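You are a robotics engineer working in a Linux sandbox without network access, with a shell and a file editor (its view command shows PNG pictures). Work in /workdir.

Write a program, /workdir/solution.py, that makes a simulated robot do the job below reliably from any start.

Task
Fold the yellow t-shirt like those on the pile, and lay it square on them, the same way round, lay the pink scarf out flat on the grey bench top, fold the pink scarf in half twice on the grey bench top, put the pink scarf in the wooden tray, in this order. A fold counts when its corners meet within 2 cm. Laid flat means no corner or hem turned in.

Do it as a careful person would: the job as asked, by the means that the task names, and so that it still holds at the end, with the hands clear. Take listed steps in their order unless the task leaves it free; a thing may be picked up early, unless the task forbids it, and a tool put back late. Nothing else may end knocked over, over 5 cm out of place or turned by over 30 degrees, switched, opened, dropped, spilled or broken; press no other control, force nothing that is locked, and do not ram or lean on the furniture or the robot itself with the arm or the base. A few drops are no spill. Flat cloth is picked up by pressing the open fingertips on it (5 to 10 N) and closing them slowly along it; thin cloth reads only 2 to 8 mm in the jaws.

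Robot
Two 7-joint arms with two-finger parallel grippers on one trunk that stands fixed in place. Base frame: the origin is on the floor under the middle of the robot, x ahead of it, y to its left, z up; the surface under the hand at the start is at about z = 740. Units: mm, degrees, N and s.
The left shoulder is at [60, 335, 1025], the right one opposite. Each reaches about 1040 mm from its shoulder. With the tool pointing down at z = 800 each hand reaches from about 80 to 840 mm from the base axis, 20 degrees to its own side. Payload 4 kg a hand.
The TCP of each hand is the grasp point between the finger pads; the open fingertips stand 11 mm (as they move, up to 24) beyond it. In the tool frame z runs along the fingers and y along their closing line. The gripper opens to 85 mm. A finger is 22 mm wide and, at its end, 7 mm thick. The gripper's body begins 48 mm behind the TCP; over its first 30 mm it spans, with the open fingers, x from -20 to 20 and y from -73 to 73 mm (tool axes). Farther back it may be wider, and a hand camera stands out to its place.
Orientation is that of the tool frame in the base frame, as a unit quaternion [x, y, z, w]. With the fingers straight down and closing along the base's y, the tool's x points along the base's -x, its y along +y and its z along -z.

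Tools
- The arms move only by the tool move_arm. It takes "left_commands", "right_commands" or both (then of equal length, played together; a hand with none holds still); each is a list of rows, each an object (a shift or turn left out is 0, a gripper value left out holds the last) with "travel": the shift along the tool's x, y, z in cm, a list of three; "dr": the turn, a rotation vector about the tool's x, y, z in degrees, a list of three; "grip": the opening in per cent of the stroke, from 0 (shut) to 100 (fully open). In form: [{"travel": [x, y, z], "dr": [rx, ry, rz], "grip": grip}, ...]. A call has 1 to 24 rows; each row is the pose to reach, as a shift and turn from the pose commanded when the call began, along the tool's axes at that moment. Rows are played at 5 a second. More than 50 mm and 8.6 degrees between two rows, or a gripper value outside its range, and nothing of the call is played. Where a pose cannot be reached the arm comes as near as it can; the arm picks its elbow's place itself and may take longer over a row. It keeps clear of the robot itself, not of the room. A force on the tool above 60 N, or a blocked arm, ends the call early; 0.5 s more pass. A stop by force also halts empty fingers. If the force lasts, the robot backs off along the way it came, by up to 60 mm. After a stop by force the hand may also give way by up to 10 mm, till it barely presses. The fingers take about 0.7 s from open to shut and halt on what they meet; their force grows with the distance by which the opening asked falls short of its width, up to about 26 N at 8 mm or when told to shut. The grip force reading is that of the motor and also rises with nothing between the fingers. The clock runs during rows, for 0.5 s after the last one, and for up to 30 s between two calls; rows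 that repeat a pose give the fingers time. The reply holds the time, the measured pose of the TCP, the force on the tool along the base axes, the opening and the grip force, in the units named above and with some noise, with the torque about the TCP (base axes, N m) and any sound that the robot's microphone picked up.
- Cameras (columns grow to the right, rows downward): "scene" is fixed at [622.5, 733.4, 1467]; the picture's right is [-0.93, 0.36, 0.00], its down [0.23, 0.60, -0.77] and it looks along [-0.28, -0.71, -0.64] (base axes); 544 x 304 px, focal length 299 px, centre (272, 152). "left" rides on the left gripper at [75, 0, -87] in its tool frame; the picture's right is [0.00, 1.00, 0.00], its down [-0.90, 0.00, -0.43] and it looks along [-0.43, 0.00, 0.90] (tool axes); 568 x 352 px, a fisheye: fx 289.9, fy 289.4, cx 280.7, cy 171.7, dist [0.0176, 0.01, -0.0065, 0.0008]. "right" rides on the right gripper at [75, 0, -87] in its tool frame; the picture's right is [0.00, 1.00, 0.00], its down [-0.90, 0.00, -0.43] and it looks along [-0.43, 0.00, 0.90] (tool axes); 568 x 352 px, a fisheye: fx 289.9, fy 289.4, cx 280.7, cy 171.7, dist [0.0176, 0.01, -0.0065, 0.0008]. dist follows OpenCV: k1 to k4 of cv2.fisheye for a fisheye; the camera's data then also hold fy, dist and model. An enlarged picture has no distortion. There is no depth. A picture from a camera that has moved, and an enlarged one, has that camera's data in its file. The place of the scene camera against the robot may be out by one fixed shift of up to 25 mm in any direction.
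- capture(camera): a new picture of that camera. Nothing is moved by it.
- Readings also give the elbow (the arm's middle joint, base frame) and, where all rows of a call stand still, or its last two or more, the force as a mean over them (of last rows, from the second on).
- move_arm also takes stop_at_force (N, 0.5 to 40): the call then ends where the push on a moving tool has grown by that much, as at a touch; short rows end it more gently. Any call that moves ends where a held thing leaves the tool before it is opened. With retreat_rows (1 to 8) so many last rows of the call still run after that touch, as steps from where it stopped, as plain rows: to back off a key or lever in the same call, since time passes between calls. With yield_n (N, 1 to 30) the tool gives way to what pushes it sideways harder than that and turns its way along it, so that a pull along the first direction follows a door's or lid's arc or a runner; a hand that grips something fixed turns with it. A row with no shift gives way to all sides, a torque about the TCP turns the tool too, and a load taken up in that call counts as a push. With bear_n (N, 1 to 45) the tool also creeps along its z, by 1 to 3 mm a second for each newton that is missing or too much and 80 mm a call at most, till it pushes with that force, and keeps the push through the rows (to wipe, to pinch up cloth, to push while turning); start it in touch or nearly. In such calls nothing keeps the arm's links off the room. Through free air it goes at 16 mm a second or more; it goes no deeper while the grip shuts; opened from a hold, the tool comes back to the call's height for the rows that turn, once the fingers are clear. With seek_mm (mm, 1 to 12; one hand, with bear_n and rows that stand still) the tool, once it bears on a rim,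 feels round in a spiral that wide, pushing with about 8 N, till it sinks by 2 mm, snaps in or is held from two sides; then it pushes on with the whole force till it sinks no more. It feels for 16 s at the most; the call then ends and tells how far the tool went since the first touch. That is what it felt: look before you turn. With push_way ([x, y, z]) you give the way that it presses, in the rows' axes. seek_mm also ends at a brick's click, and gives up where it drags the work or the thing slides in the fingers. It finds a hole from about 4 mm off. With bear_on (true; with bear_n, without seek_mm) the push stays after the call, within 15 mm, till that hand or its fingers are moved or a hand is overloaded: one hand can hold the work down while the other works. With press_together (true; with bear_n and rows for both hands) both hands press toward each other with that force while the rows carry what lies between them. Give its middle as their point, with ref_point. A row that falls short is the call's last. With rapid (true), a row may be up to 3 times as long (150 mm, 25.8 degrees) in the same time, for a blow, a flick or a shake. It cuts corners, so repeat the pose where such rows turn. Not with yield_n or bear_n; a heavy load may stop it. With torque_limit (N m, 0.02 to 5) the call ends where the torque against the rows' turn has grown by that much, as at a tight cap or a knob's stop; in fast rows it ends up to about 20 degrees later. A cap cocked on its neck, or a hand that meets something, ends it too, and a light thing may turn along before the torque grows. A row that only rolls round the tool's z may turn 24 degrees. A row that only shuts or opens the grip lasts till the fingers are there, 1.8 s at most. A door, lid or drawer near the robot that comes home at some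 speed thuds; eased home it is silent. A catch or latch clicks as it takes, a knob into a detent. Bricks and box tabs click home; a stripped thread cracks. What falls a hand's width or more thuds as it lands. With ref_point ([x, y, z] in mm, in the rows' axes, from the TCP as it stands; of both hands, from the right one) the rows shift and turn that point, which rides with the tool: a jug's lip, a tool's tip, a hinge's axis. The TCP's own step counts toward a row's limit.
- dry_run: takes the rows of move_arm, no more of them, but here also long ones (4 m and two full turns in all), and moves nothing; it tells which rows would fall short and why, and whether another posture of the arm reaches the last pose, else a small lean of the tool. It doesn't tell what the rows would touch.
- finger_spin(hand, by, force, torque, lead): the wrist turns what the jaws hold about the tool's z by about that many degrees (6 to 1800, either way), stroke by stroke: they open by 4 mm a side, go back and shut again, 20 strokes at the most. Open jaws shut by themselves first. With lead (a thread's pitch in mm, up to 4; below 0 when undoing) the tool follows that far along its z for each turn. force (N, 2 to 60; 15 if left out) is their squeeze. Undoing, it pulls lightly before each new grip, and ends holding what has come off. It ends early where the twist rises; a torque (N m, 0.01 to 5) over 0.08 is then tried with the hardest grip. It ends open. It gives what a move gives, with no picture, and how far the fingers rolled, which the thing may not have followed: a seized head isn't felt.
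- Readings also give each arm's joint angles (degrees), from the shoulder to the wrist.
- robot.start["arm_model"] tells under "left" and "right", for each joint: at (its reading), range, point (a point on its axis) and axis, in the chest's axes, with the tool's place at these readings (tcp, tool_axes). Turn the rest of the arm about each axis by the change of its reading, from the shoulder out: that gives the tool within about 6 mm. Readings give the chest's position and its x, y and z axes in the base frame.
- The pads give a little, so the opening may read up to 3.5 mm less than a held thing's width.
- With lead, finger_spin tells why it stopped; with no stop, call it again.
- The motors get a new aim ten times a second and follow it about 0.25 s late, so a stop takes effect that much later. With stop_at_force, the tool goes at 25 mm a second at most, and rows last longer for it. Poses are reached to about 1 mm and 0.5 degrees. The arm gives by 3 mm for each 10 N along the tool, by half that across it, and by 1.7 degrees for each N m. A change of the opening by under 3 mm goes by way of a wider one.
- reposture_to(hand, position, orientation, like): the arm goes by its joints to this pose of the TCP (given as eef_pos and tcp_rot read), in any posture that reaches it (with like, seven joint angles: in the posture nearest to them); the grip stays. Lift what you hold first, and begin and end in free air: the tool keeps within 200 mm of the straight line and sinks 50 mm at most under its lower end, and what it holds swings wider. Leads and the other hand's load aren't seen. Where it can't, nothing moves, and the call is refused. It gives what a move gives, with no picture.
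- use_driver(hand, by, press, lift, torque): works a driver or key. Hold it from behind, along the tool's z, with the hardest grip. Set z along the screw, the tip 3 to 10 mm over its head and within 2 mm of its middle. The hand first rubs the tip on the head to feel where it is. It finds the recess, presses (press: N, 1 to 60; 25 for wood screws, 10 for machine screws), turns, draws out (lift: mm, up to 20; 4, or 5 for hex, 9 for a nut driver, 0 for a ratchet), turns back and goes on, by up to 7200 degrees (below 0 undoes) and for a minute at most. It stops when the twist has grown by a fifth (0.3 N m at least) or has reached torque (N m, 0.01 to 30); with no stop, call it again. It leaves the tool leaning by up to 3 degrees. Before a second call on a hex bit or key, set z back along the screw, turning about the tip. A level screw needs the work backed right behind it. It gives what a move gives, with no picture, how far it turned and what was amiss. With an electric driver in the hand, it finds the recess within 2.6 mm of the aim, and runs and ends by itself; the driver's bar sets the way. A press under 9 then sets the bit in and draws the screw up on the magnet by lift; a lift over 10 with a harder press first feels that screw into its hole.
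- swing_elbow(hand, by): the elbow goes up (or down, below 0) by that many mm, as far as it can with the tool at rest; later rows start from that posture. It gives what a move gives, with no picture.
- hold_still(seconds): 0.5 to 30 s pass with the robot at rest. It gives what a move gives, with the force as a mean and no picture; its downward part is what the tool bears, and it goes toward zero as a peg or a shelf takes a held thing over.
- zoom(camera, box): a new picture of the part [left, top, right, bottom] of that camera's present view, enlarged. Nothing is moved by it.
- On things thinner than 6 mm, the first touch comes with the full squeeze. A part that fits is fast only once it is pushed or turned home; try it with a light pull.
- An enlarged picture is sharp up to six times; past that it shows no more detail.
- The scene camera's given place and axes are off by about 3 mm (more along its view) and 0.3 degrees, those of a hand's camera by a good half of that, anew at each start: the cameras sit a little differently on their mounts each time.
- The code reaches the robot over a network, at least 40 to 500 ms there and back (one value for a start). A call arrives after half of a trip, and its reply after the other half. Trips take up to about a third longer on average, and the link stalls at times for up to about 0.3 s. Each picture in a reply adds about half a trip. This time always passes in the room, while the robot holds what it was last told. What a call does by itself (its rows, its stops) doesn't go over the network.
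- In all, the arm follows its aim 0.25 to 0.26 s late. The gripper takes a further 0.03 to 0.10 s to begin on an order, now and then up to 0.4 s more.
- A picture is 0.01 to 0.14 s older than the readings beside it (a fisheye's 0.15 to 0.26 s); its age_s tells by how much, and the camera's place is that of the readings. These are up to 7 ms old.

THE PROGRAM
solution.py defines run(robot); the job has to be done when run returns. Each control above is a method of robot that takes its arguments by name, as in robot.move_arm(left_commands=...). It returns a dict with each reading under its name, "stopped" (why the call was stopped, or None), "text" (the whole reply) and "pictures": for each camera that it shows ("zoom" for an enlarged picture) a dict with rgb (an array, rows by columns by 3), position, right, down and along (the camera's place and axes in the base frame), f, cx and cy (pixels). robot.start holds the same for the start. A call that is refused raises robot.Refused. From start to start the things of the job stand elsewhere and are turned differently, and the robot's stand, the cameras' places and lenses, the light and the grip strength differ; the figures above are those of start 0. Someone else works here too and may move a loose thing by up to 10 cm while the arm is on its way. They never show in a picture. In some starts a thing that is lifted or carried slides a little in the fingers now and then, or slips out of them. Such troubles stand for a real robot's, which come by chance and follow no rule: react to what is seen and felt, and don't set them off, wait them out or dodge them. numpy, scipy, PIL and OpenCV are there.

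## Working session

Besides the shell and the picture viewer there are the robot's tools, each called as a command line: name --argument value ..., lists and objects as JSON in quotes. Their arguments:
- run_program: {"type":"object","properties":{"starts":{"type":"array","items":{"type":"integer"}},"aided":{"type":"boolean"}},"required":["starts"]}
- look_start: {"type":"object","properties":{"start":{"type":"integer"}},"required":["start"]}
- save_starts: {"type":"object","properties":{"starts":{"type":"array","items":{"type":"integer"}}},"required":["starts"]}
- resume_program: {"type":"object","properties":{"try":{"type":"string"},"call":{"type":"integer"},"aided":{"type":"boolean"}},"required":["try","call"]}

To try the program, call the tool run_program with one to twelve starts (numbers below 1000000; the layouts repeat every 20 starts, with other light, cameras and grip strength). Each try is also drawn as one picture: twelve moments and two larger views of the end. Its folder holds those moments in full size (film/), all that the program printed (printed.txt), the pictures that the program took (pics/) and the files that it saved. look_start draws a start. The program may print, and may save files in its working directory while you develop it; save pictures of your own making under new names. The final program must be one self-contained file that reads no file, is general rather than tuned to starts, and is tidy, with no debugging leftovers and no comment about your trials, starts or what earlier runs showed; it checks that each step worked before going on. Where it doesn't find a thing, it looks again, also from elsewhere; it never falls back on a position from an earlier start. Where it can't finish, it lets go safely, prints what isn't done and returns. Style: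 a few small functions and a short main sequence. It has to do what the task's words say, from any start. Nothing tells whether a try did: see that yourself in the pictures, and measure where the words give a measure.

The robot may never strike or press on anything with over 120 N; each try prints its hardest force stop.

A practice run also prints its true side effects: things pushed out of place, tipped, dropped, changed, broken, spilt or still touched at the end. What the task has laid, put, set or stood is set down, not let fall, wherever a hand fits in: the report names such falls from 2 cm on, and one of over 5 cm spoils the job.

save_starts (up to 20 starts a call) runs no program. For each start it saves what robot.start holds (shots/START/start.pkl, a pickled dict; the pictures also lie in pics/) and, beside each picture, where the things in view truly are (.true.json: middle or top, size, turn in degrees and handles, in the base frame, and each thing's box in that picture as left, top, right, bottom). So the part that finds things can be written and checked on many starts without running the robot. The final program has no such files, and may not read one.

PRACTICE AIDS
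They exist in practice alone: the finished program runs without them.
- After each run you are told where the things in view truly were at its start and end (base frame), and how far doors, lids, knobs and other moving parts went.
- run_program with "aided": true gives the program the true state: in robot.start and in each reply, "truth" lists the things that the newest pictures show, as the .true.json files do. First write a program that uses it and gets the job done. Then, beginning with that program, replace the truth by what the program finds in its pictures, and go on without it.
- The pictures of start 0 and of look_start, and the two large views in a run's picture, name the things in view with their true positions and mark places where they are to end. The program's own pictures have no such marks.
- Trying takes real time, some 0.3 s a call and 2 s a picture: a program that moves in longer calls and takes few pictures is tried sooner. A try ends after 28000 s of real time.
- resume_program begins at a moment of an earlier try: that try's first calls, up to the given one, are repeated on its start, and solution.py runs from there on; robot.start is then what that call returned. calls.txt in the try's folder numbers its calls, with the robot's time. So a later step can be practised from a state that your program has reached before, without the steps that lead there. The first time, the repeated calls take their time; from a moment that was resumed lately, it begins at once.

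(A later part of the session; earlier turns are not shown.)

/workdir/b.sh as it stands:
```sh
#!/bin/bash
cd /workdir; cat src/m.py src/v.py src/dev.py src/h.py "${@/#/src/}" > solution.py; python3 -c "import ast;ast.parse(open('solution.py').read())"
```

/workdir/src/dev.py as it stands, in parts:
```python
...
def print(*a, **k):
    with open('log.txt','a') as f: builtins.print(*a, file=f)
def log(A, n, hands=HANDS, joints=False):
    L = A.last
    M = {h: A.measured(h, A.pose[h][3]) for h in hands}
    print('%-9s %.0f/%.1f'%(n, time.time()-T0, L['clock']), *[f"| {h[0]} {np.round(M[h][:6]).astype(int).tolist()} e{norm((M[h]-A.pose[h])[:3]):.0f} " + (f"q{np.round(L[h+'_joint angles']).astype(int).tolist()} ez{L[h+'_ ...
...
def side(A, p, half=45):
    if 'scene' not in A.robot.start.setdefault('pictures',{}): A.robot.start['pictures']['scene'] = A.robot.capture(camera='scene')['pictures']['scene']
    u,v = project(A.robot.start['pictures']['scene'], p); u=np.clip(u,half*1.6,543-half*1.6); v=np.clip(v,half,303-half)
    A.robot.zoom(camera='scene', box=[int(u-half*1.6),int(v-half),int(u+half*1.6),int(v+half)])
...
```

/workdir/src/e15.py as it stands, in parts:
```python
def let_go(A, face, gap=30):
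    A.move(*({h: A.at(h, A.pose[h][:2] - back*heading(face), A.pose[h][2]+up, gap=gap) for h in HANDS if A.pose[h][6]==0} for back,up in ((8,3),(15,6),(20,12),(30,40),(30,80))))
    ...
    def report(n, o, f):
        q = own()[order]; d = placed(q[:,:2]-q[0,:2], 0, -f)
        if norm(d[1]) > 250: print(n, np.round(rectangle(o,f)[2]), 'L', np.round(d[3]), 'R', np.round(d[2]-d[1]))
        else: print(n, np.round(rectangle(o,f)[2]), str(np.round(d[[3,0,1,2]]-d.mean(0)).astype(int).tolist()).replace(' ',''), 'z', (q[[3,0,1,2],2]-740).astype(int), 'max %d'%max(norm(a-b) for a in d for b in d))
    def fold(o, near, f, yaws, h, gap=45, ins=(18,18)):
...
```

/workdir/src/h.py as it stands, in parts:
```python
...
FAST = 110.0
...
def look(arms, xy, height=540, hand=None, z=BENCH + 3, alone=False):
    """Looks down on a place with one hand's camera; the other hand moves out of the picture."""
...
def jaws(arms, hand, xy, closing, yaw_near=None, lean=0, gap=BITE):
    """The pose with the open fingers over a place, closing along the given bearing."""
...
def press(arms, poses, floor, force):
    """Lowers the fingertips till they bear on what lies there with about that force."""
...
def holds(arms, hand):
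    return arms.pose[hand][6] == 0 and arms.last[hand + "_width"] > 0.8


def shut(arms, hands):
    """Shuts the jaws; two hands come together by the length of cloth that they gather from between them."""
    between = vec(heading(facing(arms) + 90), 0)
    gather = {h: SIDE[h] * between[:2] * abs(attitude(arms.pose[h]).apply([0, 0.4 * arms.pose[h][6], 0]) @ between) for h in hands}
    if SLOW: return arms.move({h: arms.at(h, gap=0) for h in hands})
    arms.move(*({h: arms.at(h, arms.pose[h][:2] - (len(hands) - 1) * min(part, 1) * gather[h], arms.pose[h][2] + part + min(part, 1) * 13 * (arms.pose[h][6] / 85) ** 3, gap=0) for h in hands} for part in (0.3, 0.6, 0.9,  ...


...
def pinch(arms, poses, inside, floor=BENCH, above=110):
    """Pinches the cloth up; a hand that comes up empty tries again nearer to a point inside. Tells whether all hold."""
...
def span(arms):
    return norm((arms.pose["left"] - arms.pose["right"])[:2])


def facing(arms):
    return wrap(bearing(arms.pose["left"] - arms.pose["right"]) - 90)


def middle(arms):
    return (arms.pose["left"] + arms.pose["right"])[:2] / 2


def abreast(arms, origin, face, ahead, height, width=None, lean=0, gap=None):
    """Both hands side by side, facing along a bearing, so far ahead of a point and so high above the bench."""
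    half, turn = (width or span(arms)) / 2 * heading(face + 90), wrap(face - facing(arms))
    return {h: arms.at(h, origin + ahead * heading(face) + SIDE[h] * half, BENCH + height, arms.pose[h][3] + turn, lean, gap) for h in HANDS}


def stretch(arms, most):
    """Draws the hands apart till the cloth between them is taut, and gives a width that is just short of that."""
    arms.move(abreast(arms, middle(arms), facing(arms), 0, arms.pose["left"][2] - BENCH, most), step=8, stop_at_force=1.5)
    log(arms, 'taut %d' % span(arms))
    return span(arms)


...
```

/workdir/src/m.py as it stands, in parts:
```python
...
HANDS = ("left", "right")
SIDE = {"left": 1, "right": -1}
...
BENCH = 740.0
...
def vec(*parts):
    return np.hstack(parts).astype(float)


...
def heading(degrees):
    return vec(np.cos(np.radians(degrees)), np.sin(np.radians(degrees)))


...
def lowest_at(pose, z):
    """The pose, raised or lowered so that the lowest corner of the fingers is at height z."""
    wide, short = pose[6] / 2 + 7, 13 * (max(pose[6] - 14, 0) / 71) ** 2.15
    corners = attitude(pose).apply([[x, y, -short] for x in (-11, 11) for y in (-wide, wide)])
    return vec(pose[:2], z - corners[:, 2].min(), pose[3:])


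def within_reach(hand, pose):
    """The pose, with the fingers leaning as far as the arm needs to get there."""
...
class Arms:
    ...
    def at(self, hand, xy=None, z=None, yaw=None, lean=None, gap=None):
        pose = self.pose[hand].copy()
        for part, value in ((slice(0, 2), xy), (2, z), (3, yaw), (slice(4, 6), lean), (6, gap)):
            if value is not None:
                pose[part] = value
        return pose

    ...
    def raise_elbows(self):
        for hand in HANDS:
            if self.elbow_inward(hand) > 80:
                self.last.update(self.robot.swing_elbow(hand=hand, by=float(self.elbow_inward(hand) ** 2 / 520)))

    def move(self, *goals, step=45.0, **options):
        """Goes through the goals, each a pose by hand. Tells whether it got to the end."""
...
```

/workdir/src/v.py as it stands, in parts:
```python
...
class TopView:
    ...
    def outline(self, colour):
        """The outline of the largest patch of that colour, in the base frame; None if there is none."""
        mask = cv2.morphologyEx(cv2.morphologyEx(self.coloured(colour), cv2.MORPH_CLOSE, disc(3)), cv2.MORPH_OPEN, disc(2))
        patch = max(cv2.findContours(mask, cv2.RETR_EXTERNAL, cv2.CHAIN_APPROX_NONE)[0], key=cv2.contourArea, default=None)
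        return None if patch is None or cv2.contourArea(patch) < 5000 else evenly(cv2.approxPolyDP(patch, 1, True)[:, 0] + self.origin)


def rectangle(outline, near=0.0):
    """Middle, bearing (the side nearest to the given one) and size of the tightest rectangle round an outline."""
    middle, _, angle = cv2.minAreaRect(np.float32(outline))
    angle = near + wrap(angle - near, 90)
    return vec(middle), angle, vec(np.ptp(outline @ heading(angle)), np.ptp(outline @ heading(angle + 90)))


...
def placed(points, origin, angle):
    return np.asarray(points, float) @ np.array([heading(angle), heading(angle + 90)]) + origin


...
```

```bash
cd /workdir && cat src/e15.py; echo ------; cat src/e16.py; echo ------; cat src/e8.py; echo -----; cat src/e9.py
```

```text
def let_go(A, face, gap=30):
    A.move(*({h: A.at(h, A.pose[h][:2] - back*heading(face), A.pose[h][2]+up, gap=gap) for h in HANDS if A.pose[h][6]==0} for back,up in ((8,3),(15,6),(20,12),(30,40),(30,80))))
def run(robot):
    robot = Spy(robot); A = Arms(robot); k = START % 12; print(time.ctime())
    along, gap2, lean, carry = [33,38][k//6], [60,80][k%2], [0,30][k//2%2], k%3==2; print('variant', along, gap2, lean, carry)
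    pile, scarf = (survey(robot, c) for c in ('teal','pink'))
    y0 = float(np.clip(0, pile[:,1].max()+230, scarf[:,1].min()-320)); P = vec(540,y0); s = 1 if y0 < 0 else -1; F = natural(P)-20*s
    V = look(A, (520,scarf.mean(0)[1]), 480, z=768); tray = rectangle(V.outline('brown')); print('tray', tray)
    o = look(A, scarf.mean(0), 400).outline('pink')
    ends = lambda o: {h: max(corners(o), key=lambda c: SIDE[h]*c.xy[1]-.5*c.xy[0]) for h in HANDS}
    c = ends(o)['right']; h = 'right' if norm(c.xy-SHOULDER['right'][:2]) < 720 else 'left'
    p = c.xy - 46*heading(c.out); to = (p[0]+15, min(p[1]-230, 110))
    if h == 'right': A.move({'left': A.at('left', (520, p[1]+250), 1000, lean=0)}, step=FAST)
    slide(A, h, jaws(A, h, p, c.out+90, -SIDE[h]*70, gap=45), to, -15)
    o = look(A, (600, to[1]+130), 400).outline('pink')
    J = {h: jaws_at_hem(A, h, o, c.xy, SIDE[h], along) for h,c in ends(o).items()}; d = 1
    for it in range(4):
        if not pinch(A, J, o.mean(0)): return
        A.move(abreast(A, P, F, 60*d, 350, span(A))); A.raise_elbows()
        w = stretch(A, 300)-3
        A.move(*(abreast(A, P, F, x*d, z, w) for x,z in [(210,335),(195,290),(0,100),(-120,45),(-150,30),(-148,20)])); log(A,'laid')
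        unpinch(A, P)
        o = look(A, P, 460).outline('pink'); sc, org, ang = fit(SCARF, o); ang = F+wrap(ang-F, 90)
        K = placed(SCARF, org, ang); T = cKDTree(o); seen = np.round(T.query(K)[0]).astype(int).tolist()
        bad = np.array([T.query(np.linspace(K[i],K[(i+1)%4],5))[0].mean() for i in range(4)]); i = np.argmin(bad - .5*np.roll(bad,2))
        print('fit', it, round(sc,2), 'seen', seen, 'true', [round(norm(own()[:,:2]-p,axis=1).min()) for p in K], int(TRUTH['pink scarf']['top_z']), TRUTH['pink scarf']['lies_open'], 'edge', i)
        if sc < .4: return
        if sc > .88 and max(seen) <= 11: break
        face = ang+90*i; d = 1 if abs(wrap(face-F-45*s)) < 90 else -1; face = wrap(face+90-90*d)
        C = [min(corners(o), key=lambda c: norm(c.xy-K[j%4])).xy for j in (i,i+1)][::d]
        J = {h: jaws_at_hem(A, h, o, c, d*SIDE[h], along, face) for h,c in zip(HANDS, C)}
    else: return
    f = ang+90*s; K = placed(SCARF, org, f)
    order = [np.argmin(norm(own()[:,:2]-p,axis=1)) for p in K]
    def report(n, o, f):
        q = own()[order]; d = placed(q[:,:2]-q[0,:2], 0, -f)
        if norm(d[1]) > 250: print(n, np.round(rectangle(o,f)[2]), 'L', np.round(d[3]), 'R', np.round(d[2]-d[1]))
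        else: print(n, np.round(rectangle(o,f)[2]), str(np.round(d[[3,0,1,2]]-d.mean(0)).astype(int).tolist()).replace(' ',''), 'z', (q[[3,0,1,2],2]-740).astype(int), 'max %d'%max(norm(a-b) for a in d for b in d))
    def fold(o, near, f, yaws, h, gap=45, ins=(18,18)):
        m, a, size = rectangle(o, near); along, across = (o-m) @ heading(a), (o-m) @ heading(a+90); band = across[abs(along) < 20]; J = {}
        for hand, c, yaw in zip(HANDS, (band.max()-ins[0], band.min()+ins[1]), yaws):
            lane = along[abs(across - c + SIDE[hand]*15) < 15]; mid = (np.median(lane[lane>0]) + np.median(lane[lane<0]))/2
            J[hand] = jaws(A, hand, placed([mid,c],m,a), a, a+yaw, gap=gap)
        if not pinch(A, J, m): return
        w0 = span(A); w = stretch(A, w0+20); print('taut+ %d'%(w-w0)); L = lean*heading(f)
        A.move(abreast(A, middle(A), facing(A), 0, 170, w), abreast(A, P, f, 140, 175, w), step=35); log(A,'hang'); A.raise_elbows()
        side(A, vec(middle(A),840)); report('hung', o, f)
        A.move(*(abreast(A, P, f, x, z, w, L*t) for x,z,t in ((125,135,0),(20,50,.6),(-50,20,1),(-70,12,1))), step=35); log(A,'laid')
        let_go(A, f)
        o = look(A, P, h).outline('pink'); report('fold', o, f)
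        return o
    o = fold(o, f, F+90*s, (-90*s,-90*s), 400)
    if o is None: return
    o = fold(o, F, 0, (90,-90), 300, gap2, (27,15)[::s])
    if o is None: return
    m, a, size = rectangle(o)
    if size.max() > 200: return
    x = -size[0]/2+16; P, f, _ = tray
    if carry:
        A.move({'right': A.at('right', (450,m[1]-250))}, step=FAST)
        if not pinch(A, {'left': jaws(A, 'left', placed([x, 0],m,a), a, a-90)}, m): return
        both = lambda P,f,x,z: {'left': A.at('left', P+x*heading(f), BENCH+z, f-90, 0)}
    else:
        if not pinch(A, {'left': jaws(A, 'left', placed([x, size[1]/2-20],m,a), a, a+90), 'right': jaws(A, 'right', placed([x, 28-size[1]/2],m,a), a, a+90, 25*heading(a+90))}, m): return
        w = span(A)+4
        def both(*a):
            g = abreast(A, *a, w); g['right'][4:6] = 25*heading(a[1]+90); return g
    A.move(both(m, a, 0, 210), both(P, f, 95, 200)); log(A,'up')
    side(A, vec(A.pose['left'][:2],840),60); report('hung', o, f)
    A.move(*(both(P, f, x, z) for x,z in ((95,160),(75,125),(-20,55))), {h: lowest_at(within_reach(h,p),756) for h,p in both(P,f,-62,15).items()}, step=30); log(A,'laid')
    A.move(*({h: A.at(h, A.pose[h][:2] - back*heading(f), A.pose[h][2]+up, gap=26) for h in HANDS if A.pose[h][6]==0} for back,up in ((5,3),(10,8),(10,20),(10,50),(10,90))))
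    report('intray', look(A, P, 300, z=750).outline('pink'), f); print(time.ctime())
------


def let_go(A, face, gap=30):
    A.move(*({h: A.at(h, A.pose[h][:2] - back*heading(face), A.pose[h][2]+up, gap=gap) for h in HANDS if A.pose[h][6]==0} for back,up in ((8,3),(15,6),(20,12),(30,40),(30,80))))
def run(robot):
    robot = Spy(robot); A = Arms(robot); P = vec(540,-160); s = 1; F = natural(P)-20
    o = look(A, P, 400).outline('pink'); m, a, size = rectangle(o, F)
    def report(n, f):
        q = own(); d = placed(q[:,:2]-m, 0, -f); print(n, np.round(d).astype(int).tolist(), 'z', (q[:,2]-740).astype(int), 'max %d'%max(norm(a-b) for a in d for b in d))
    def peek(n): robot.zoom(camera='left', box=[130,60,430,300]); side(A, vec(m,760)); report(n, a)
    report('start', a)
    J = {'left': jaws(A,'left',placed([0,size[1]/2-14],m,a),a,a+90,gap=70), 'right': jaws(A,'right',placed([0,26-size[1]/2],m,a),a,a-90,gap=85)}
    L = J['left'].copy(); L[:2] += 70*heading(a+90); L[4:6] = -30*heading(a+90)
    A.move({'left': lowest_at(L, BENCH+110), 'right': lowest_at(J['right'], BENCH+110)}, step=FAST); A.raise_elbows()
    A.move({'left': lowest_at(L, BENCH+15)})
    press(A, {'right': J['right']}, BENCH, 7); shut(A, ['right']); log(A,'shut'); peek('pinched')
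    A.move({'right': A.at('right', z=BENCH+25)}); peek('up25')
    A.move({'right': A.at('right', z=BENCH+5)}); peek('down')
    A.move({'left': lowest_at(L, BENCH+70)}, {'left': lowest_at(J['left'], BENCH+70)}, {'left': lowest_at(J['left'], BENCH+20)}, {'left': lowest_at(J['left'], BENCH+3)}); log(A,'over'); peek('over')
    shut(A, ['left']); log(A,'shut'); peek('shut')
    w = span(A)+2; f = 0; L = 30*heading(f)
    A.move(abreast(A, middle(A), facing(A), 0, 170, w), abreast(A, P, f, 140, 175, w), step=35); log(A,'hang')
    side(A, vec(middle(A),840)); report('hung', f)
    A.move(*(abreast(A, P, f, x, z, w, L*t) for x,z,t in ((125,135,0),(20,50,.6),(-50,20,1),(-70,12,1))), step=35); log(A,'laid')
    let_go(A, f)
    o = look(A, P, 300).outline('pink'); report('fold', f)
------


def survey(robot, colour):
    seen = [o for c in ('left','right') if (o := TopView(robot.start['pictures'][c], 0, 765, 900).outline(colour)) is not None]
    return max(seen, key=lambda o: cv2.contourArea(np.float32(o)))

def run(robot):
    robot = Spy(robot); A = Arms(robot); k = START % 12; print(time.ctime())
    heap, pile, scarf = (survey(robot, c) for c in ('yellow','teal','pink'))
    y0 = float(np.clip(0, pile[:,1].max()+210, scarf[:,1].min()-260)); print('y0', y0)
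    V = look(A, (500, heap.mean(0)[1]), 500, z=781); pile = rectangle(V.outline('teal')); print('pile', pile)
    o = look(A, heap.mean(0), 400).outline('yellow')
    t = np.array(TRUTH['yellow t-shirt']['own_corners'][2][:2]); c = min(corners(o), key=lambda c: norm(c.xy-t)); print('tip', c.bend, norm(c.xy-t), [round(c.bend) for c in corners(o)])
    pinch(A, {'right': jaws_at_corner(A, 'right', c, 15)}, above=170)
    R = lambda x,y,z: {'right': A.at('right',(x,y0+y),z,0,0)}
    A.move({'right':A.at('right',z=1000), 'left':A.at('left',(450,y0+480),1100)}, R(560,100,1260)); log(A,'up')
    A.move(R(560,-100,980), R(600,-300,820)); log(A,'strip')
    o = look(A, (570,y0+100), 380, 'left', alone=True).outline('yellow')
    c = max(corners(o), key=lambda c: norm(c.xy-A.pose['right'][:2])); print(c, norm(c.xy-A.pose['right'][:2]))
    if k >= 6:
        t = np.array(TRUTH['yellow t-shirt']['own_corners'][3][:2]); c = min(corners(o), key=lambda c: norm(c.xy-t)); print('cuff', c, norm(c.xy-t))
    pinch(A, {'left': jaws_at_corner(A, 'left', c, 15)})
    g = abreast(A, vec(0,y0), 0, 520, 430, span(A)-20)
    for h in HANDS: g[h][3] = 0
    A.move({h:A.at(h,z=900) for h in HANDS}, g); log(A,'up')
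    w = stretch(A, 540)
    A.move(*(abreast(A, vec(0,y0), 0, x, z, w) for x,z in ((370,400),(370,340),(600,110),(790,45),(820,6)))); log(A,'laid')
    release(A)
    for it in range(3):
        V = look(A, (540,y0)); o = V.outline('yellow'); sc, org, ang = fit(SHIRT, o); print('fit', sc, org, ang)
        if sc > 0.8 and abs(ang) < 30: break
        if it == 2: return
        K = placed(SHIRT[[0,-1,3,-4]], org, ang); C = [min(corners(o), key=lambda c: norm(c.xy-p)) for p in K]; d = [norm(c.xy-p) for c,p in zip(C,K)]; print(np.round(d))
        i,j,_ = min(((0,1,0),(0,2,25),(1,3,25)), key=lambda q: max(d[q[0]],d[q[1]])+q[2])
        two = sorted((C[i],C[j]), key=lambda c:-c.xy[1])
        if j == 1 and C[0].xy[1]-C[1].xy[1] > -60: two = C[:2]
        if norm(two[0].xy-two[1].xy) < 220: return
        pinch(A, {h: jaws_at_corner(A, h, c) for h,c in zip(HANDS,two)})
        A.move({h:A.at(h,z=900) for h in HANDS}, abreast(A, vec(0,y0), 0, 560, 470, span(A)-15)); log(A,'up')
        w = stretch(A, 400)
        A.move(*(abreast(A, vec(0,y0), 0, x, z, w) for x,z in (((820,460),(800,400),(540,120),(340,40),(315,4)) if j==1 else ((380,460),(390,400),(650,120),(800,45),(830,6))))); log(A,'laid')
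        release(A)
    # side folds
    s = 1 if y0 < 0 else -1
    near, far = placed([[15,92*s],[400,92*s]], org, ang)
    hn = HANDS[int(s<0)]; hf = other(hn)
    pinch(A, {hn: jaws(A,hn,near,ang+90), hf: jaws(A,hf,far,ang+90)})
    w = span(A)+3; f = 65*s; O = vec(490,y0); L = [0,35][k%2]; ln = -L*heading(f)
    A.move({h:A.at(h,z=860) for h in HANDS}, abreast(A,O,f,100,335,w)); log(A,'hang'); robot.capture(camera='scene')
    end = {h: lowest_at(vec(p[:6],30), BENCH+4) for h,p in abreast(A,O,f,70,0,w,ln).items()}
    for p in end.values(): p[6]=0
    A.move(abreast(A,O,f,-70,165,w), abreast(A,O,f,-145,130,w), abreast(A,O,f,-85,148,w,ln/2), abreast(A,O,f,0,90,w,ln), abreast(A,O,f,50,35,w,ln), end, step=30); log(A,'folded')
    release(A, gap=55 if L==0 else 30)
    o = look(A, (500,y0)).outline('yellow'); m, a, size = rectangle(o, -25*s); print('strip', m, a, size)
    if not (150 < size[1] < 260): return
    along, across = (o-m) @ heading(a), (o-m) @ heading(a+90); crease = size[0]/2-225; band = across[abs(along-crease) < 20]
    lean = 25*heading(a-90)
    pinch(A, {'left': jaws(A,'left',placed([crease,band.max()-12],m,a),a,a-90,lean), 'right': jaws(A,'right',placed([crease,band.min()+16],m,a),a,a-90)}, BENCH+2)
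    def both(*a, **kw):
        g = abreast(A, *a, **kw); g['left'][4:6] = 25*heading(a[1]-90); return g
    P, f, _ = pile
    A.move(both(middle(A),facing(A),0,120), both(middle(A),facing(A),0,270)); log(A,'hang'); robot.capture(camera='scene')
    A.move(both(P,f,130,270)); log(A,'over',joints=True); robot.capture(camera='scene')
    A.move(both(P,f,125,228), both(P,f,70,215), both(P,f,-60,85), {h: lowest_at(within_reach(h,p),788) for h,p in both(P,f,-93,55).items()}, step=30); log(A,'on pile'); log(A,'on pile',joints=True)
    release(A)
    o = look(A, P, 420, z=795).outline('yellow'); print('packet', rectangle(o), 'pile', pile); print(time.ctime())
-----


def run(robot):
    robot = Spy(robot); A = Arms(robot); k = 0; print(time.ctime())
    y0 = A.pose['right'][1] if A.pose['right'][2]>1200 else A.pose['left'][1]
    pile = (vec(366,-618),11.5,0)
    V = TopView(robot.start['pictures']['zoom'],y0); o = V.outline('yellow'); sc, org, ang = fit(SHIRT, o); print('fit', sc, org, ang)
    # side folds
    s = 1 if y0 < 0 else -1
    near, far = placed([[15,92*s],[400,92*s]], org, ang)
    hn = HANDS[int(s<0)]; hf = other(hn)
    pinch(A, {hn: jaws(A,hn,near,ang+90), hf: jaws(A,hf,far,ang+90)})
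    w = span(A)+3; f = 65*s; O = vec(490,y0); L = [0,35][k%2]; ln = -L*heading(f)
    A.move({h:A.at(h,z=860) for h in HANDS}, abreast(A,O,f,100,335,w)); log(A,'hang')
    end = {h: lowest_at(vec(p[:6],30), BENCH+4) for h,p in abreast(A,O,f,70,0,w,ln).items()}
    for p in end.values(): p[6]=0
    A.move(abreast(A,O,f,-70,165,w), abreast(A,O,f,-185,130,w), abreast(A,O,f,-105,148,w,ln/2), abreast(A,O,f,-5,95,w,ln), abreast(A,O,f,50,35,w,ln), end, step=30); log(A,'folded')
    release(A, gap=55 if L==0 else 30)
    o = look(A, (500,y0)).outline('yellow'); m, a, size = rectangle(o, -25*s); print('strip', m, a, size)
    if not (150 < size[1] < 260): return
    along, across = (o-m) @ heading(a), (o-m) @ heading(a+90); crease = size[0]/2-225; band = across[abs(along-crease) < 20]
    lean = 25*heading(a-90)
    pinch(A, {'left': jaws(A,'left',placed([crease,band.max()-27],m,a),a,a-90,lean), 'right': jaws(A,'right',placed([crease,band.min()+16],m,a),a,a-90)}, BENCH+2)
    def both(*a, **kw):
        g = abreast(A, *a, **kw); g['left'][4:6] = 25*heading(a[1]-90); return g
    P, f, _ = pile
    A.move(both(middle(A),facing(A),0,120), both(middle(A),facing(A),0,270)); log(A,'hang')
    A.move(both(P,f,130,270)); log(A,'over',joints=True); robot.capture(camera='scene')
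    A.move(both(P,f,125,228), both(P,f,70,215), both(P,f,-60,85), {h: lowest_at(within_reach(h,p),788) for h,p in both(P,f,-93,55).items()}, step=30); log(A,'on pile'); log(A,'on pile',joints=True)
    release(A)
    o = look(A, P, 420, z=795).outline('yellow'); print('packet', rectangle(o), 'pile', pile); print(time.ctime())
```

```bash
cd /workdir
ls runs | tail -5; cat runs/020_start3*/log.txt | cut -c1-220; cat src/pics.py src/close.py src/view.py src/stack.py src/sides.py src/fake.py
```

```text
018_start6
018_start8
018_start9
019_start3
020_start3
   pic 2 zoom right
   truth yell {own_corners: [[559, -574, 742], [615, -574, 741], [656, -672, 741], [568, -494, 741]], neck: [706, -592, 745], lies_open: 0.2, top_z: 858.0}
   truth pink {own_corners: [[441, -17, 741], [718, -207, 741], [721, -208, 742], [448, -17, 741]], lies_open: 0.52, top_z: 746.0}
start [[-170, 77], [166, 79], [169, 80], [-164, 81]] z [1 1 2 1] max 338
press     31/107.3 | r [503, -224, 728, -125, 0, 0] e3 F[0, 0, 8] w86.0 el41 q-123
shut      53/109.3 | l [611, -57, 755, 56, -17, -25] e7 F[1, 1, 0] w70.1 el24 q-63 | r [503, -224, 742, -125, 0, 0] e3 F[0, 1, 7] w10.5 el38 q-125
   pic 8 zoom left
   truth pink {own_corners: [[433, -50, 741], [692, -231, 741], [695, -233, 742], [440, -48, 741]], lies_open: 0.44, top_z: 774.0}
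   pic 9 capture scene
   truth pink {own_corners: [[433, -49, 741], [692, -230, 741], [694, -232, 742], [440, -48, 741]], lies_open: 0.44, top_z: 774.0}
   pic 10 zoom scene
pinched [[-158, 46], [158, 45], [161, 45], [-153, 51]] z [1 1 2 1] max 318
   pic 12 zoom left
   truth pink {own_corners: [[435, -50, 741], [687, -227, 741], [689, -229, 742], [442, -49, 741]], lies_open: 0.43, top_z: 795.0}
   pic 13 zoom scene
up25 [[-156, 47], [152, 45], [155, 45], [-151, 52]] z [1 1 2 1] max 310
   pic 15 zoom left
   truth pink {own_corners: [[433, -49, 741], [690, -227, 741], [693, -228, 742], [440, -47, 741]], lies_open: 0.44, top_z: 775.0}
   pic 16 zoom scene
   truth pink {own_corners: [[433, -49, 741], [691, -227, 741], [693, -228, 742], [440, -47, 741]], lies_open: 0.44, top_z: 775.0}
down [[-158, 46], [155, 47], [157, 48], [-154, 52]] z [1 1 2 1] max 315
over      116/114.6 | l [576, -118, 737, 56, 0, 0] e2 F[0, 0, 0] w70.1 el56 q-84 | r [503, -224, 743, -125, 0, 0] e3 F[0, 0, -1] w4.1 el40 q-125
   pic 18 zoom left
   truth pink {own_corners: [[433, -49, 741], [691, -227, 741], [693, -229, 742], [440, -47, 741]], lies_open: 0.44, top_z: 776.0}
   pic 19 zoom scene
over [[-158, 46], [155, 47], [158, 47], [-154, 52]] z [1 1 2 1] max 316
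shut      145/116.8 | l [575, -115, 746, 56, 0, 0] e4 F[0, 1, 2] w5.5 el58 q-84 | r [503, -224, 743, -125, 0, 0] e3 F[0, 0, 0] w4.1 el40 q-125
   pic 21 zoom left
   truth pink {own_corners: [[468, -38, 741], [689, -189, 741], [691, -187, 743], [475, -38, 742]], lies_open: 0.41, top_z: 778.0}
   pic 22 zoom scene
   truth pink {own_corners: [[469, -38, 741], [689, -188, 741], [691, -187, 743], [476, -38, 741]], lies_open: 0.41, top_z: 778.0}
shut [[-135, 76], [131, 78], [132, 80], [-129, 80]] z [1 1 3 1] max 267
hang      191/119.7 | l [678, -90, 914, 90, 10, -7] e4 F[0, 0, -2] w3.4 el48 q-114 | r [681, -223, 913, -90, 0, 0] e3 F[0, 2, 0] w4.1 el18 q-96
   pic 24 zoom scene
   truth pink {own_corners: [[683, -87, 777], [695, -85, 780], [700, -83, 783], [672, -81, 787]], lies_open: 0.06, top_z: 948.0}
hung [[147, 90], [159, 92], [164, 94], [136, 96]] z [37 40 43 47] max 28
laid      241/122.7 | l [469, -90, 753, 90, 30, 0] e4 F[0, -1, 1] w3.4 el158 q-126 | r [470, -226, 751, -90, 30, 0] e1 F[0, -1, 1] w4.1 el24 q-100
   pic 28 zoom right
   truth pink {own_corners: [[604, -90, 742], [597, -82, 742], [603, -83, 747], [589, -80, 741]], lies_open: 0.27, top_z: 756.0}
fold [[68, 87], [61, 95], [67, 94], [53, 97]] z [2 2 7 1] max 18
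exec(open('/workdir/src/tools.py').read())
P=[p for r in sys.argv[1].split(',') for p in sorted(glob.glob(f'/workdir/runs/{r}*/pics/*zoom.png'))[int(sys.argv[2]):]]; c=int(sys.argv[3]); w=1560//c
mont([cv2.resize(cv2.imread(p),(w,int(w*.72))) for p in P],'/workdir/v/m.png',c,w,[p.split('/')[3][:3]+':'+os.path.basename(p)[:3] for p in P])
"""close.py RUN starts idx cols [colour]: hand zooms cropped to the cloth"""
exec(open('/workdir/src/tools.py').read())
run,starts,idx,cols=sys.argv[1:5]; col=(sys.argv+['pink'])[5]; ims=[];L=[]; W=1560//int(cols)
for d in dirs(run,starts):
    P=zooms(d)
    for i in (range(len(P)) if idx=='all' else map(int,idx.split(','))):
        im=np.zeros((W,W,3),np.uint8); lab=''
        if -len(P)<=i<len(P):
            c=load(P[i]); o=TopView(c,c['position'][1]).outline(col); lab=d.split('start')[1]+':'+os.path.basename(P[i])[:3]
            if o is not None:
                m=(o.max(0)+o.min(0))/2; h=np.ptp(o,axis=0).max()/2+25
                im=cv2.resize(ortho(c,m[0]-h,m[0]+h,m[1]-h,m[1]+h,z=float(os.environ.get('Z',744)),res=2*h/W),(W,W))
        ims.append(im); L.append(lab)
mont(ims,'/workdir/v/m.png',int(cols),W,L)
"""view.py RUN starts idx x0 x1 half res [shape]: idx-th zoom pictures (comma lists), as top views"""
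exec(open('/workdir/src/tools.py').read())
run,starts,idx=sys.argv[1:4]; x0,x1,half,res=map(float,sys.argv[4:8]); shape=sys.argv[8] if len(sys.argv)>8 else ''
D=sorted(glob.glob(f'/workdir/runs/{run}_start*'),key=lambda d:int(d.split('start')[1])) if starts=='all' else [f'/workdir/runs/{run}_start{s}' for s in starts.split(',')]
ims=[];L=[]
for d in D:
    P=zooms(d)
    for i in (range(len(P)) if idx=='all' else map(int,idx.split(','))):
        if i>=len(P): ims.append(np.zeros((int((x1-x0)/res),int(2*half/res),3),np.uint8)); L.append(''); continue
        c=load(P[i]); y=c['position'][1]; lab=d.split('start')[1]+':'+os.path.basename(P[i])[:3]; lines=[];pts=[]
        if shape:
            o=TopView(c,y).outline('yellow' if shape=='SHIRT' else 'pink')
            if o is not None:
                S=globals()[shape]; sc,org,a=fit(S,o); lines=[placed(S,org,a)]; pts=[k.xy for k in corners(o)]; lab+=' %.2f'%sc
        ims.append(ortho(c,x0,x1,y-half,y+half,z=float(os.environ.get('Z',743)),res=res,lines=lines,pts=pts)); L.append(lab)
w=ims[0].shape[1]; cols=int(os.environ.get('COLS',1600//w))
mont(ims,'/workdir/v/m.png',cols,w,L)
import cv2,sys,numpy as np
I=[cv2.imread(f'/workdir/v/{n}.png') for n in sys.argv[1:]]; w=max(i.shape[1] for i in I)
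cv2.imwrite('/workdir/v/m.png',np.vstack([np.pad(i,((0,0),(0,w-i.shape[1]),(0,0))) for i in I]))
"""sides.py RUN starts idx cols: scene zooms"""
exec(open('/workdir/src/tools.py').read())
run,starts,idx,cols=sys.argv[1:5]; ims=[];L=[]
for d in dirs(run,starts):
    P=zooms(d,True)
    for i in (range(len(P)) if idx=='all' else map(int,idx.split(','))):
        if -len(P)<=i<len(P): ims.append(cv2.imread(P[i])); L.append(d.split('start')[1]+':'+os.path.basename(P[i])[:3])
mont(ims,'/workdir/v/m.png',int(cols),1560//int(cols),L)
"""kinematic stand-in: checks row limits and code paths; pictures come from a list"""
import numpy as np, pickle, sys, os
from scipy.spatial.transform import Rotation as Rot
class Fake:
    class Refused(Exception): pass
    def __init__(s, start, pics):
        s.start = pickle.load(open(f'/workdir/shots/{start}/start.pkl','rb')); s.st = {k:v for k,v in s.start.items() if k!='pictures'}; s.pics = list(pics); s.st['text']=''; s.st['stopped']=None
    def move_arm(s, left_commands=None, right_commands=None, rapid=False, **k):
        for h,c in (('left',left_commands),('right',right_commands)):
            if not c: continue
            assert len(c)<=24
            R=Rot.from_quat(s.st[h+'_tcp_rot']); p=np.array(s.st[h+'_eef_pos']); t0=np.zeros(3); r0=Rot.identity()
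            for row in c:
                t=np.array(row['travel'])*10; r=Rot.from_rotvec(row['dr'],degrees=True)
                assert np.linalg.norm(t-t0)<=(150 if rapid else 50) and np.degrees((r0.inv()*r).magnitude())<=(25.8 if rapid else 8.6),(h,t-t0)
                t0,r0=t,r
            s.st[h+'_eef_pos']=(p+R.apply(t)).tolist(); s.st[h+'_tcp_rot']=(R*r).as_quat().tolist(); s.st[h+'_width']=max(3.,row['grip']*.85); s.st[h+'_force']=[0,0,7]; n=len(c)
        s.st['clock']+=n*.2+.7
        return dict(s.st)
    def zoom(s, camera, box): return {'pictures':{'zoom':s.pics.pop(0) if len(s.pics)>1 else s.pics[0]}}
    def capture(s, camera): return {'pictures':{camera:s.start['pictures'][camera]}}
    def swing_elbow(s, hand, by): return dict(s.st)
    def hold_still(s, seconds): return dict(s.st)
```

View /workdir/v/m.png

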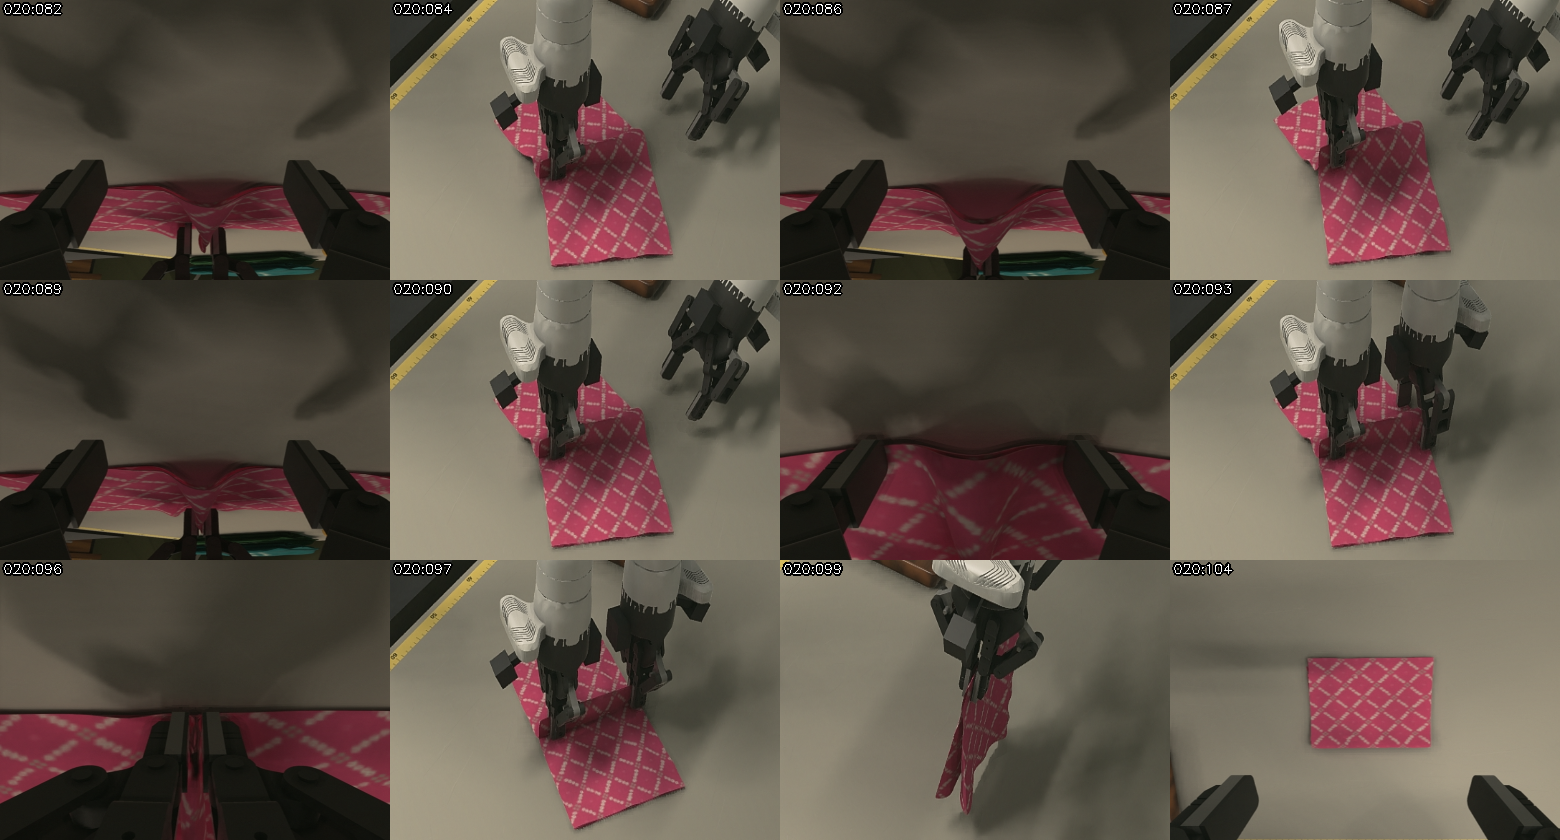

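View /workdir/start0/pics/000_scene.png

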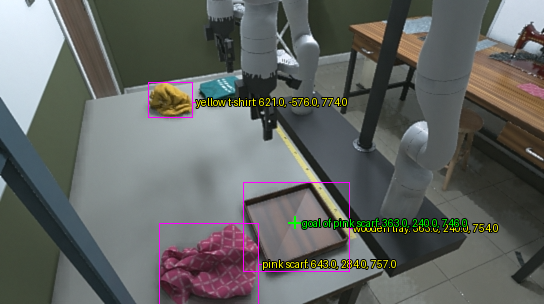

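```bash
cd /workdir && python3 - <<'E'
s=open('src/e15.py').read()
head=s[:s.index("    def fold(o, near")]
head=head.replace("along, gap2, lean, carry = [33,38][k//6], [60,80][k%2], [0,30][k//2%2], k%3==2; print('variant', along, gap2, lean, carry)","along, lean, carry = 33, 30, k%3; print('variant', carry)")
head=head.replace("def run(robot):",'''def shortening(gap): return 13 * (max(gap - 14, 0) / 71) ** 2.15
def scoop(A, hand, edge, face, depth, yaw):
    u = heading(face); gap = depth+16
    p = jaws(A, hand, edge+(depth-gap/2)*u, face, yaw, 3*u, gap)
    A.move({hand: lowest_at(p, BENCH+90)}, step=FAST); A.raise_elbows()
    press(A, {hand: p}, BENCH, 5); p = A.pose[hand]
    A.move(*({hand: A.at(hand, p[:2]+(gap-max(g,6))/2*u, p[2]+shortening(gap)-shortening(g)+.2*i, gap=max(g,0))} for i,g in enumerate(np.arange(gap-7,-20,-7)))); log(A,'scooped',[hand])
    A.move({hand: A.at(hand, z=BENCH+60)}, step=25); log(A,'lift',[hand])
    return holds(A, hand)
def run(robot):''')
tail='''    def midline(o, near, ins):
        m, a, size = rectangle(o, near); along, across = (o-m) @ heading(a), (o-m) @ heading(a+90); band = across[abs(along) < 20]; X = {}
        for hand, c in zip(HANDS, (band.max()-ins[0], band.min()+ins[1])):
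            lane = along[abs(across - c + SIDE[hand]*15) < 15]; X[hand] = placed([(np.median(lane[lane>0]) + np.median(lane[lane<0]))/2, c], m, a)
        return X, m, a
    def lay(f, w, h):
        L = lean*heading(f)
        A.move(abreast(A, middle(A), facing(A), 0, 170, w), abreast(A, P, f, 140, 175, w), step=35); log(A,'hang'); A.raise_elbows()
        A.move(*(abreast(A, P, f, x, z, w, L*t) for x,z,t in ((125,135,0),(20,50,.6),(-50,20,1),(-70,12,1))), step=35); log(A,'laid')
        let_go(A, f)
        o = look(A, P, h).outline('pink'); report('fold', o, f)
        return o
    X, m, a = midline(o, f, (18,18))
    if not pinch(A, {h: jaws(A, h, X[h], a, a-90*s) for h in HANDS}, m): return
    o = lay(F+90*s, stretch(A, span(A)+20), 400)
    X, m, a = midline(o, F, (14,26)[::s]); free, crease = HANDS[::s]
    J = {h: jaws(A, h, X[h], a, a+90*SIDE[h], gap=85 if h == crease else 70) for h in HANDS}
    A.move({h: lowest_at(J[h], BENCH+110) for h in HANDS}, step=FAST); A.raise_elbows()
    A.move({h: lowest_at(J[h], BENCH+55) for h in HANDS})
    press(A, {crease: J[crease]}, BENCH, 7); shut(A, [crease]); log(A,'shut')
    A.move({crease: A.at(crease, z=BENCH+24)}, {crease: A.at(crease, z=BENCH+25)}, {crease: A.at(crease, z=BENCH+5)}, *({free: lowest_at(J[free], BENCH+z)} for z in (20,3)))
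    shut(A, [free]); log(A,'shut')
    o = lay(0, span(A)+2, 300)
    m, a, size = rectangle(o)
    if size.max() > 200: return
    P, f, _ = tray; depth = [32,45,35][carry]; yaw = -90; lean = 0
    if carry == 2: m, a, size = rectangle(o, 90*s); f += 90*s; yaw = -90*s; lean = 30
    A.move({'right': A.at('right', (450,m[1]-300))}, step=FAST)
    if not scoop(A, 'left', placed([-size[0]/2, 0],m,a), a, depth, a+yaw): return
    both = lambda P,f,x,z,t=0: {'left': A.at('left', P+x*heading(f), BENCH+z, f+yaw, t*lean*heading(f))}
    A.move(both(m, a, 0, 210), both(P, f, 95, 200)); log(A,'up')
    side(A, vec(A.pose['left'][:2],840),60); report('hung', o, f)
    A.move(*(both(P, f, *x) for x in ((95,160),(75,125),(-20,55,.7))), {h: lowest_at(within_reach(h,p),756) for h,p in both(P,f,-62,15,1).items()}, step=30); log(A,'laid')
    A.move(*({h: A.at(h, A.pose[h][:2] - back*heading(f), A.pose[h][2]+up, gap=26) for h in HANDS if A.pose[h][6]==0} for back,up in ((8,3),(15,8),(18,20),(18,50),(18,90))))
    o = look(A, P, 300, z=750).outline('pink'); report('intray', o, f); print('off', np.round(placed(rectangle(o)[0]-P,0,-f)), time.ctime())
'''
open('src/e17.py','w').write(head+tail)
E
./b.sh e17.py; cat /tmp/t.py; echo; cat /tmp/t1.py; cat src/tools.py; ls runs | grep 018; nproc
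```

```text
exec(open('/workdir/src/tools.py').read())
from fake import Fake
os.chdir('/tmp'); os.system('rm -f log.txt')
st=pickle.load(open('/workdir/shots/0/start.pkl','rb'))['pictures']['right']
R='/workdir/runs/'
pics=[st,st,st,load(sorted(glob.glob(R+'017_start0/pics/034*zoom.png'))[0])]
exec(open("/workdir/solution.py").read().replace("if size.max() > 200: return",""))
TRUTH['pink scarf']=dict(own_corners=[[676.0, 250.0, 741.0], [706.0, 364.0, 741.0], [545.0, 371.0, 741.0], [535.0, 169.0, 741.0]],top_z=0,lies_open=1)
run(Fake(0,pics))

exec(open('/workdir/src/tools.py').read())
from fake import Fake
os.chdir('/tmp/start2'); os.system('rm -f log.txt')
st=pickle.load(open('/workdir/shots/0/start.pkl','rb'))['pictures']['right']
R='/workdir/runs/'
pics=[load(sorted(glob.glob(R+'017_start0/pics/034*zoom.png'))[0])]
exec(open("/workdir/solution.py").read().replace("if size.max() > 200: return",""))
TRUTH['pink scarf']=dict(own_corners=[[676.0, 250.0, 741.0], [706.0, 364.0, 741.0], [545.0, 371.0, 741.0], [535.0, 169.0, 741.0]],top_z=0,lies_open=1)
run(Fake(0,pics))
import sys,json,glob,os,pickle,time
sys.path.insert(0,'/workdir/src')
exec(open('/workdir/src/m.py').read()+open('/workdir/src/v.py').read())
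from mont import mont
def load(p):
    c={k:(np.array(v) if isinstance(v,list) else v) for k,v in json.load(open(p[:-4]+'.json')).items()}
    c['rgb']=cv2.imread(p)[...,::-1].copy(); return c
def ortho(c,x0,x1,y0,y1,z=743,res=1.0,grid=True,lines=(),pts=()):
    """far side up, robot's left at left"""
    X,Y=np.mgrid[x1:x0:-res,y1:y0:-res]; uv=project(c,np.stack([X,Y,X*0+z],-1)).astype(np.float32)
    im=cv2.remap(c['rgb'],uv[...,0],uv[...,1],cv2.INTER_CUBIC)[...,::-1].copy()
    px=lambda p:np.int32(np.round(np.stack([(y1-np.asarray(p)[...,1])/res,(x1-np.asarray(p)[...,0])/res],-1)))
    if grid:
        for x in range(int(np.ceil(x0/100))*100,int(x1),100):
            cv2.putText(im,str(x),(0,int((x1-x)/res)+4),0,.35,(0,0,255))
            for y in range(int(np.ceil(y0/100))*100,int(y1),100):
                cv2.circle(im,tuple(px((x,y)).tolist()),1,(0,0,255),-1); cv2.putText(im,str(y),(int((y1-y)/res)-12,im.shape[0]-3),0,.35,(0,0,255))
    C=[(255,0,0),(0,255,0),(0,0,255),(255,0,255),(255,255,0)]
    for i,l in enumerate(lines):
        if l is not None: cv2.polylines(im,[px(l)],True,C[i%5],1)
    for i,p in enumerate(pts): cv2.circle(im,tuple(px(np.asarray(p)[:2]).tolist()),4,C[i%5],1)
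    return im
def zooms(d, scene=False):
    s=np.array(json.load(open(d+'/pics/000_scene.json'))['position']) if os.path.exists(d+'/pics/000_scene.json') else np.array([622,733,1467])
    return [p for p in sorted(glob.glob(d+'/pics/*zoom.png')) if (norm(json.load(open(p[:-4]+'.json'))['position']-s)<100)==scene]
def dirs(run,starts):
    return sorted(glob.glob(f'/workdir/runs/{run}_start*'),key=lambda d:int(d.split('start')[1])) if starts=='all' else [f'/workdir/runs/{run}_start{s}' for s in starts.split(',')]
018_start0
018_start1
018_start10
018_start11
018_start16
018_start19
018_start2
018_start3
018_start5
018_start6
018_start8
018_start9
2
```

```bash
cd /workdir && python3 /tmp/t.py && tail -8 /tmp/log.txt | cut -c1-200; python3 /tmp/t1.py && tail -8 /tmp/start2/log.txt | cut -c1-200
```

```text
lift      2/90.1 | l [403, -153, 800, -91, 3, 0] e0 F[0, 0, 7] w3.0 el-93 q147
up        2/93.6 | l [455, 232, 940, -90, 0, 0] e0 F[0, 0, 7] w3.0 el-29 q147 | r [450, -456, 1040, 0, 15, 0] e0 F[0, 0, 7] w85.0 el21 q145
   pic 57 zoom scene
hung [331. 336.] [[0,0],[0,0],[0,0],[0,0]] z [1 1 1 1] max 0
laid      2/96.3 | l [298, 232, 756, -90, 0, 0] e0 F[0, 0, 7] w3.0 el-45 q147 | r [450, -456, 1040, 0, 15, 0] e0 F[0, 0, 7] w85.0 el21 q145
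   pic 61 zoom left
intray [324. 201.] [[0,0],[0,0],[0,0],[0,0]] z [1 1 1 1] max 0
off [ 180. -321.] Tue Dec 22 18:04:25 2026
lift      2/87.7 | l [537, -292, 800, -1, 36, 1] e0 F[0, 0, 7] w3.0 el-102 q147
up        2/91.4 | l [380, 246, 940, -7, 0, 0] e0 F[0, 0, 7] w3.0 el-31 q147 | r [450, -456, 1040, 0, 15, 0] e0 F[0, 0, 7] w85.0 el21 q145
   pic 57 zoom scene
hung [336. 331.] [[0,0],[0,0],[0,0],[0,0]] z [1 1 1 1] max 0
laid      2/94.1 | l [361, 90, 759, -7, 4, 30] e0 F[0, 0, 7] w3.0 el-92 q147 | r [450, -456, 1040, 0, 15, 0] e0 F[0, 0, 7] w85.0 el21 q145
   pic 61 zoom left
intray [282. 327.] [[0,0],[0,0],[0,0],[0,0]] z [1 1 1 1] max 0
off [-260. -204.] Tue Dec 22 18:04:28 2026
```

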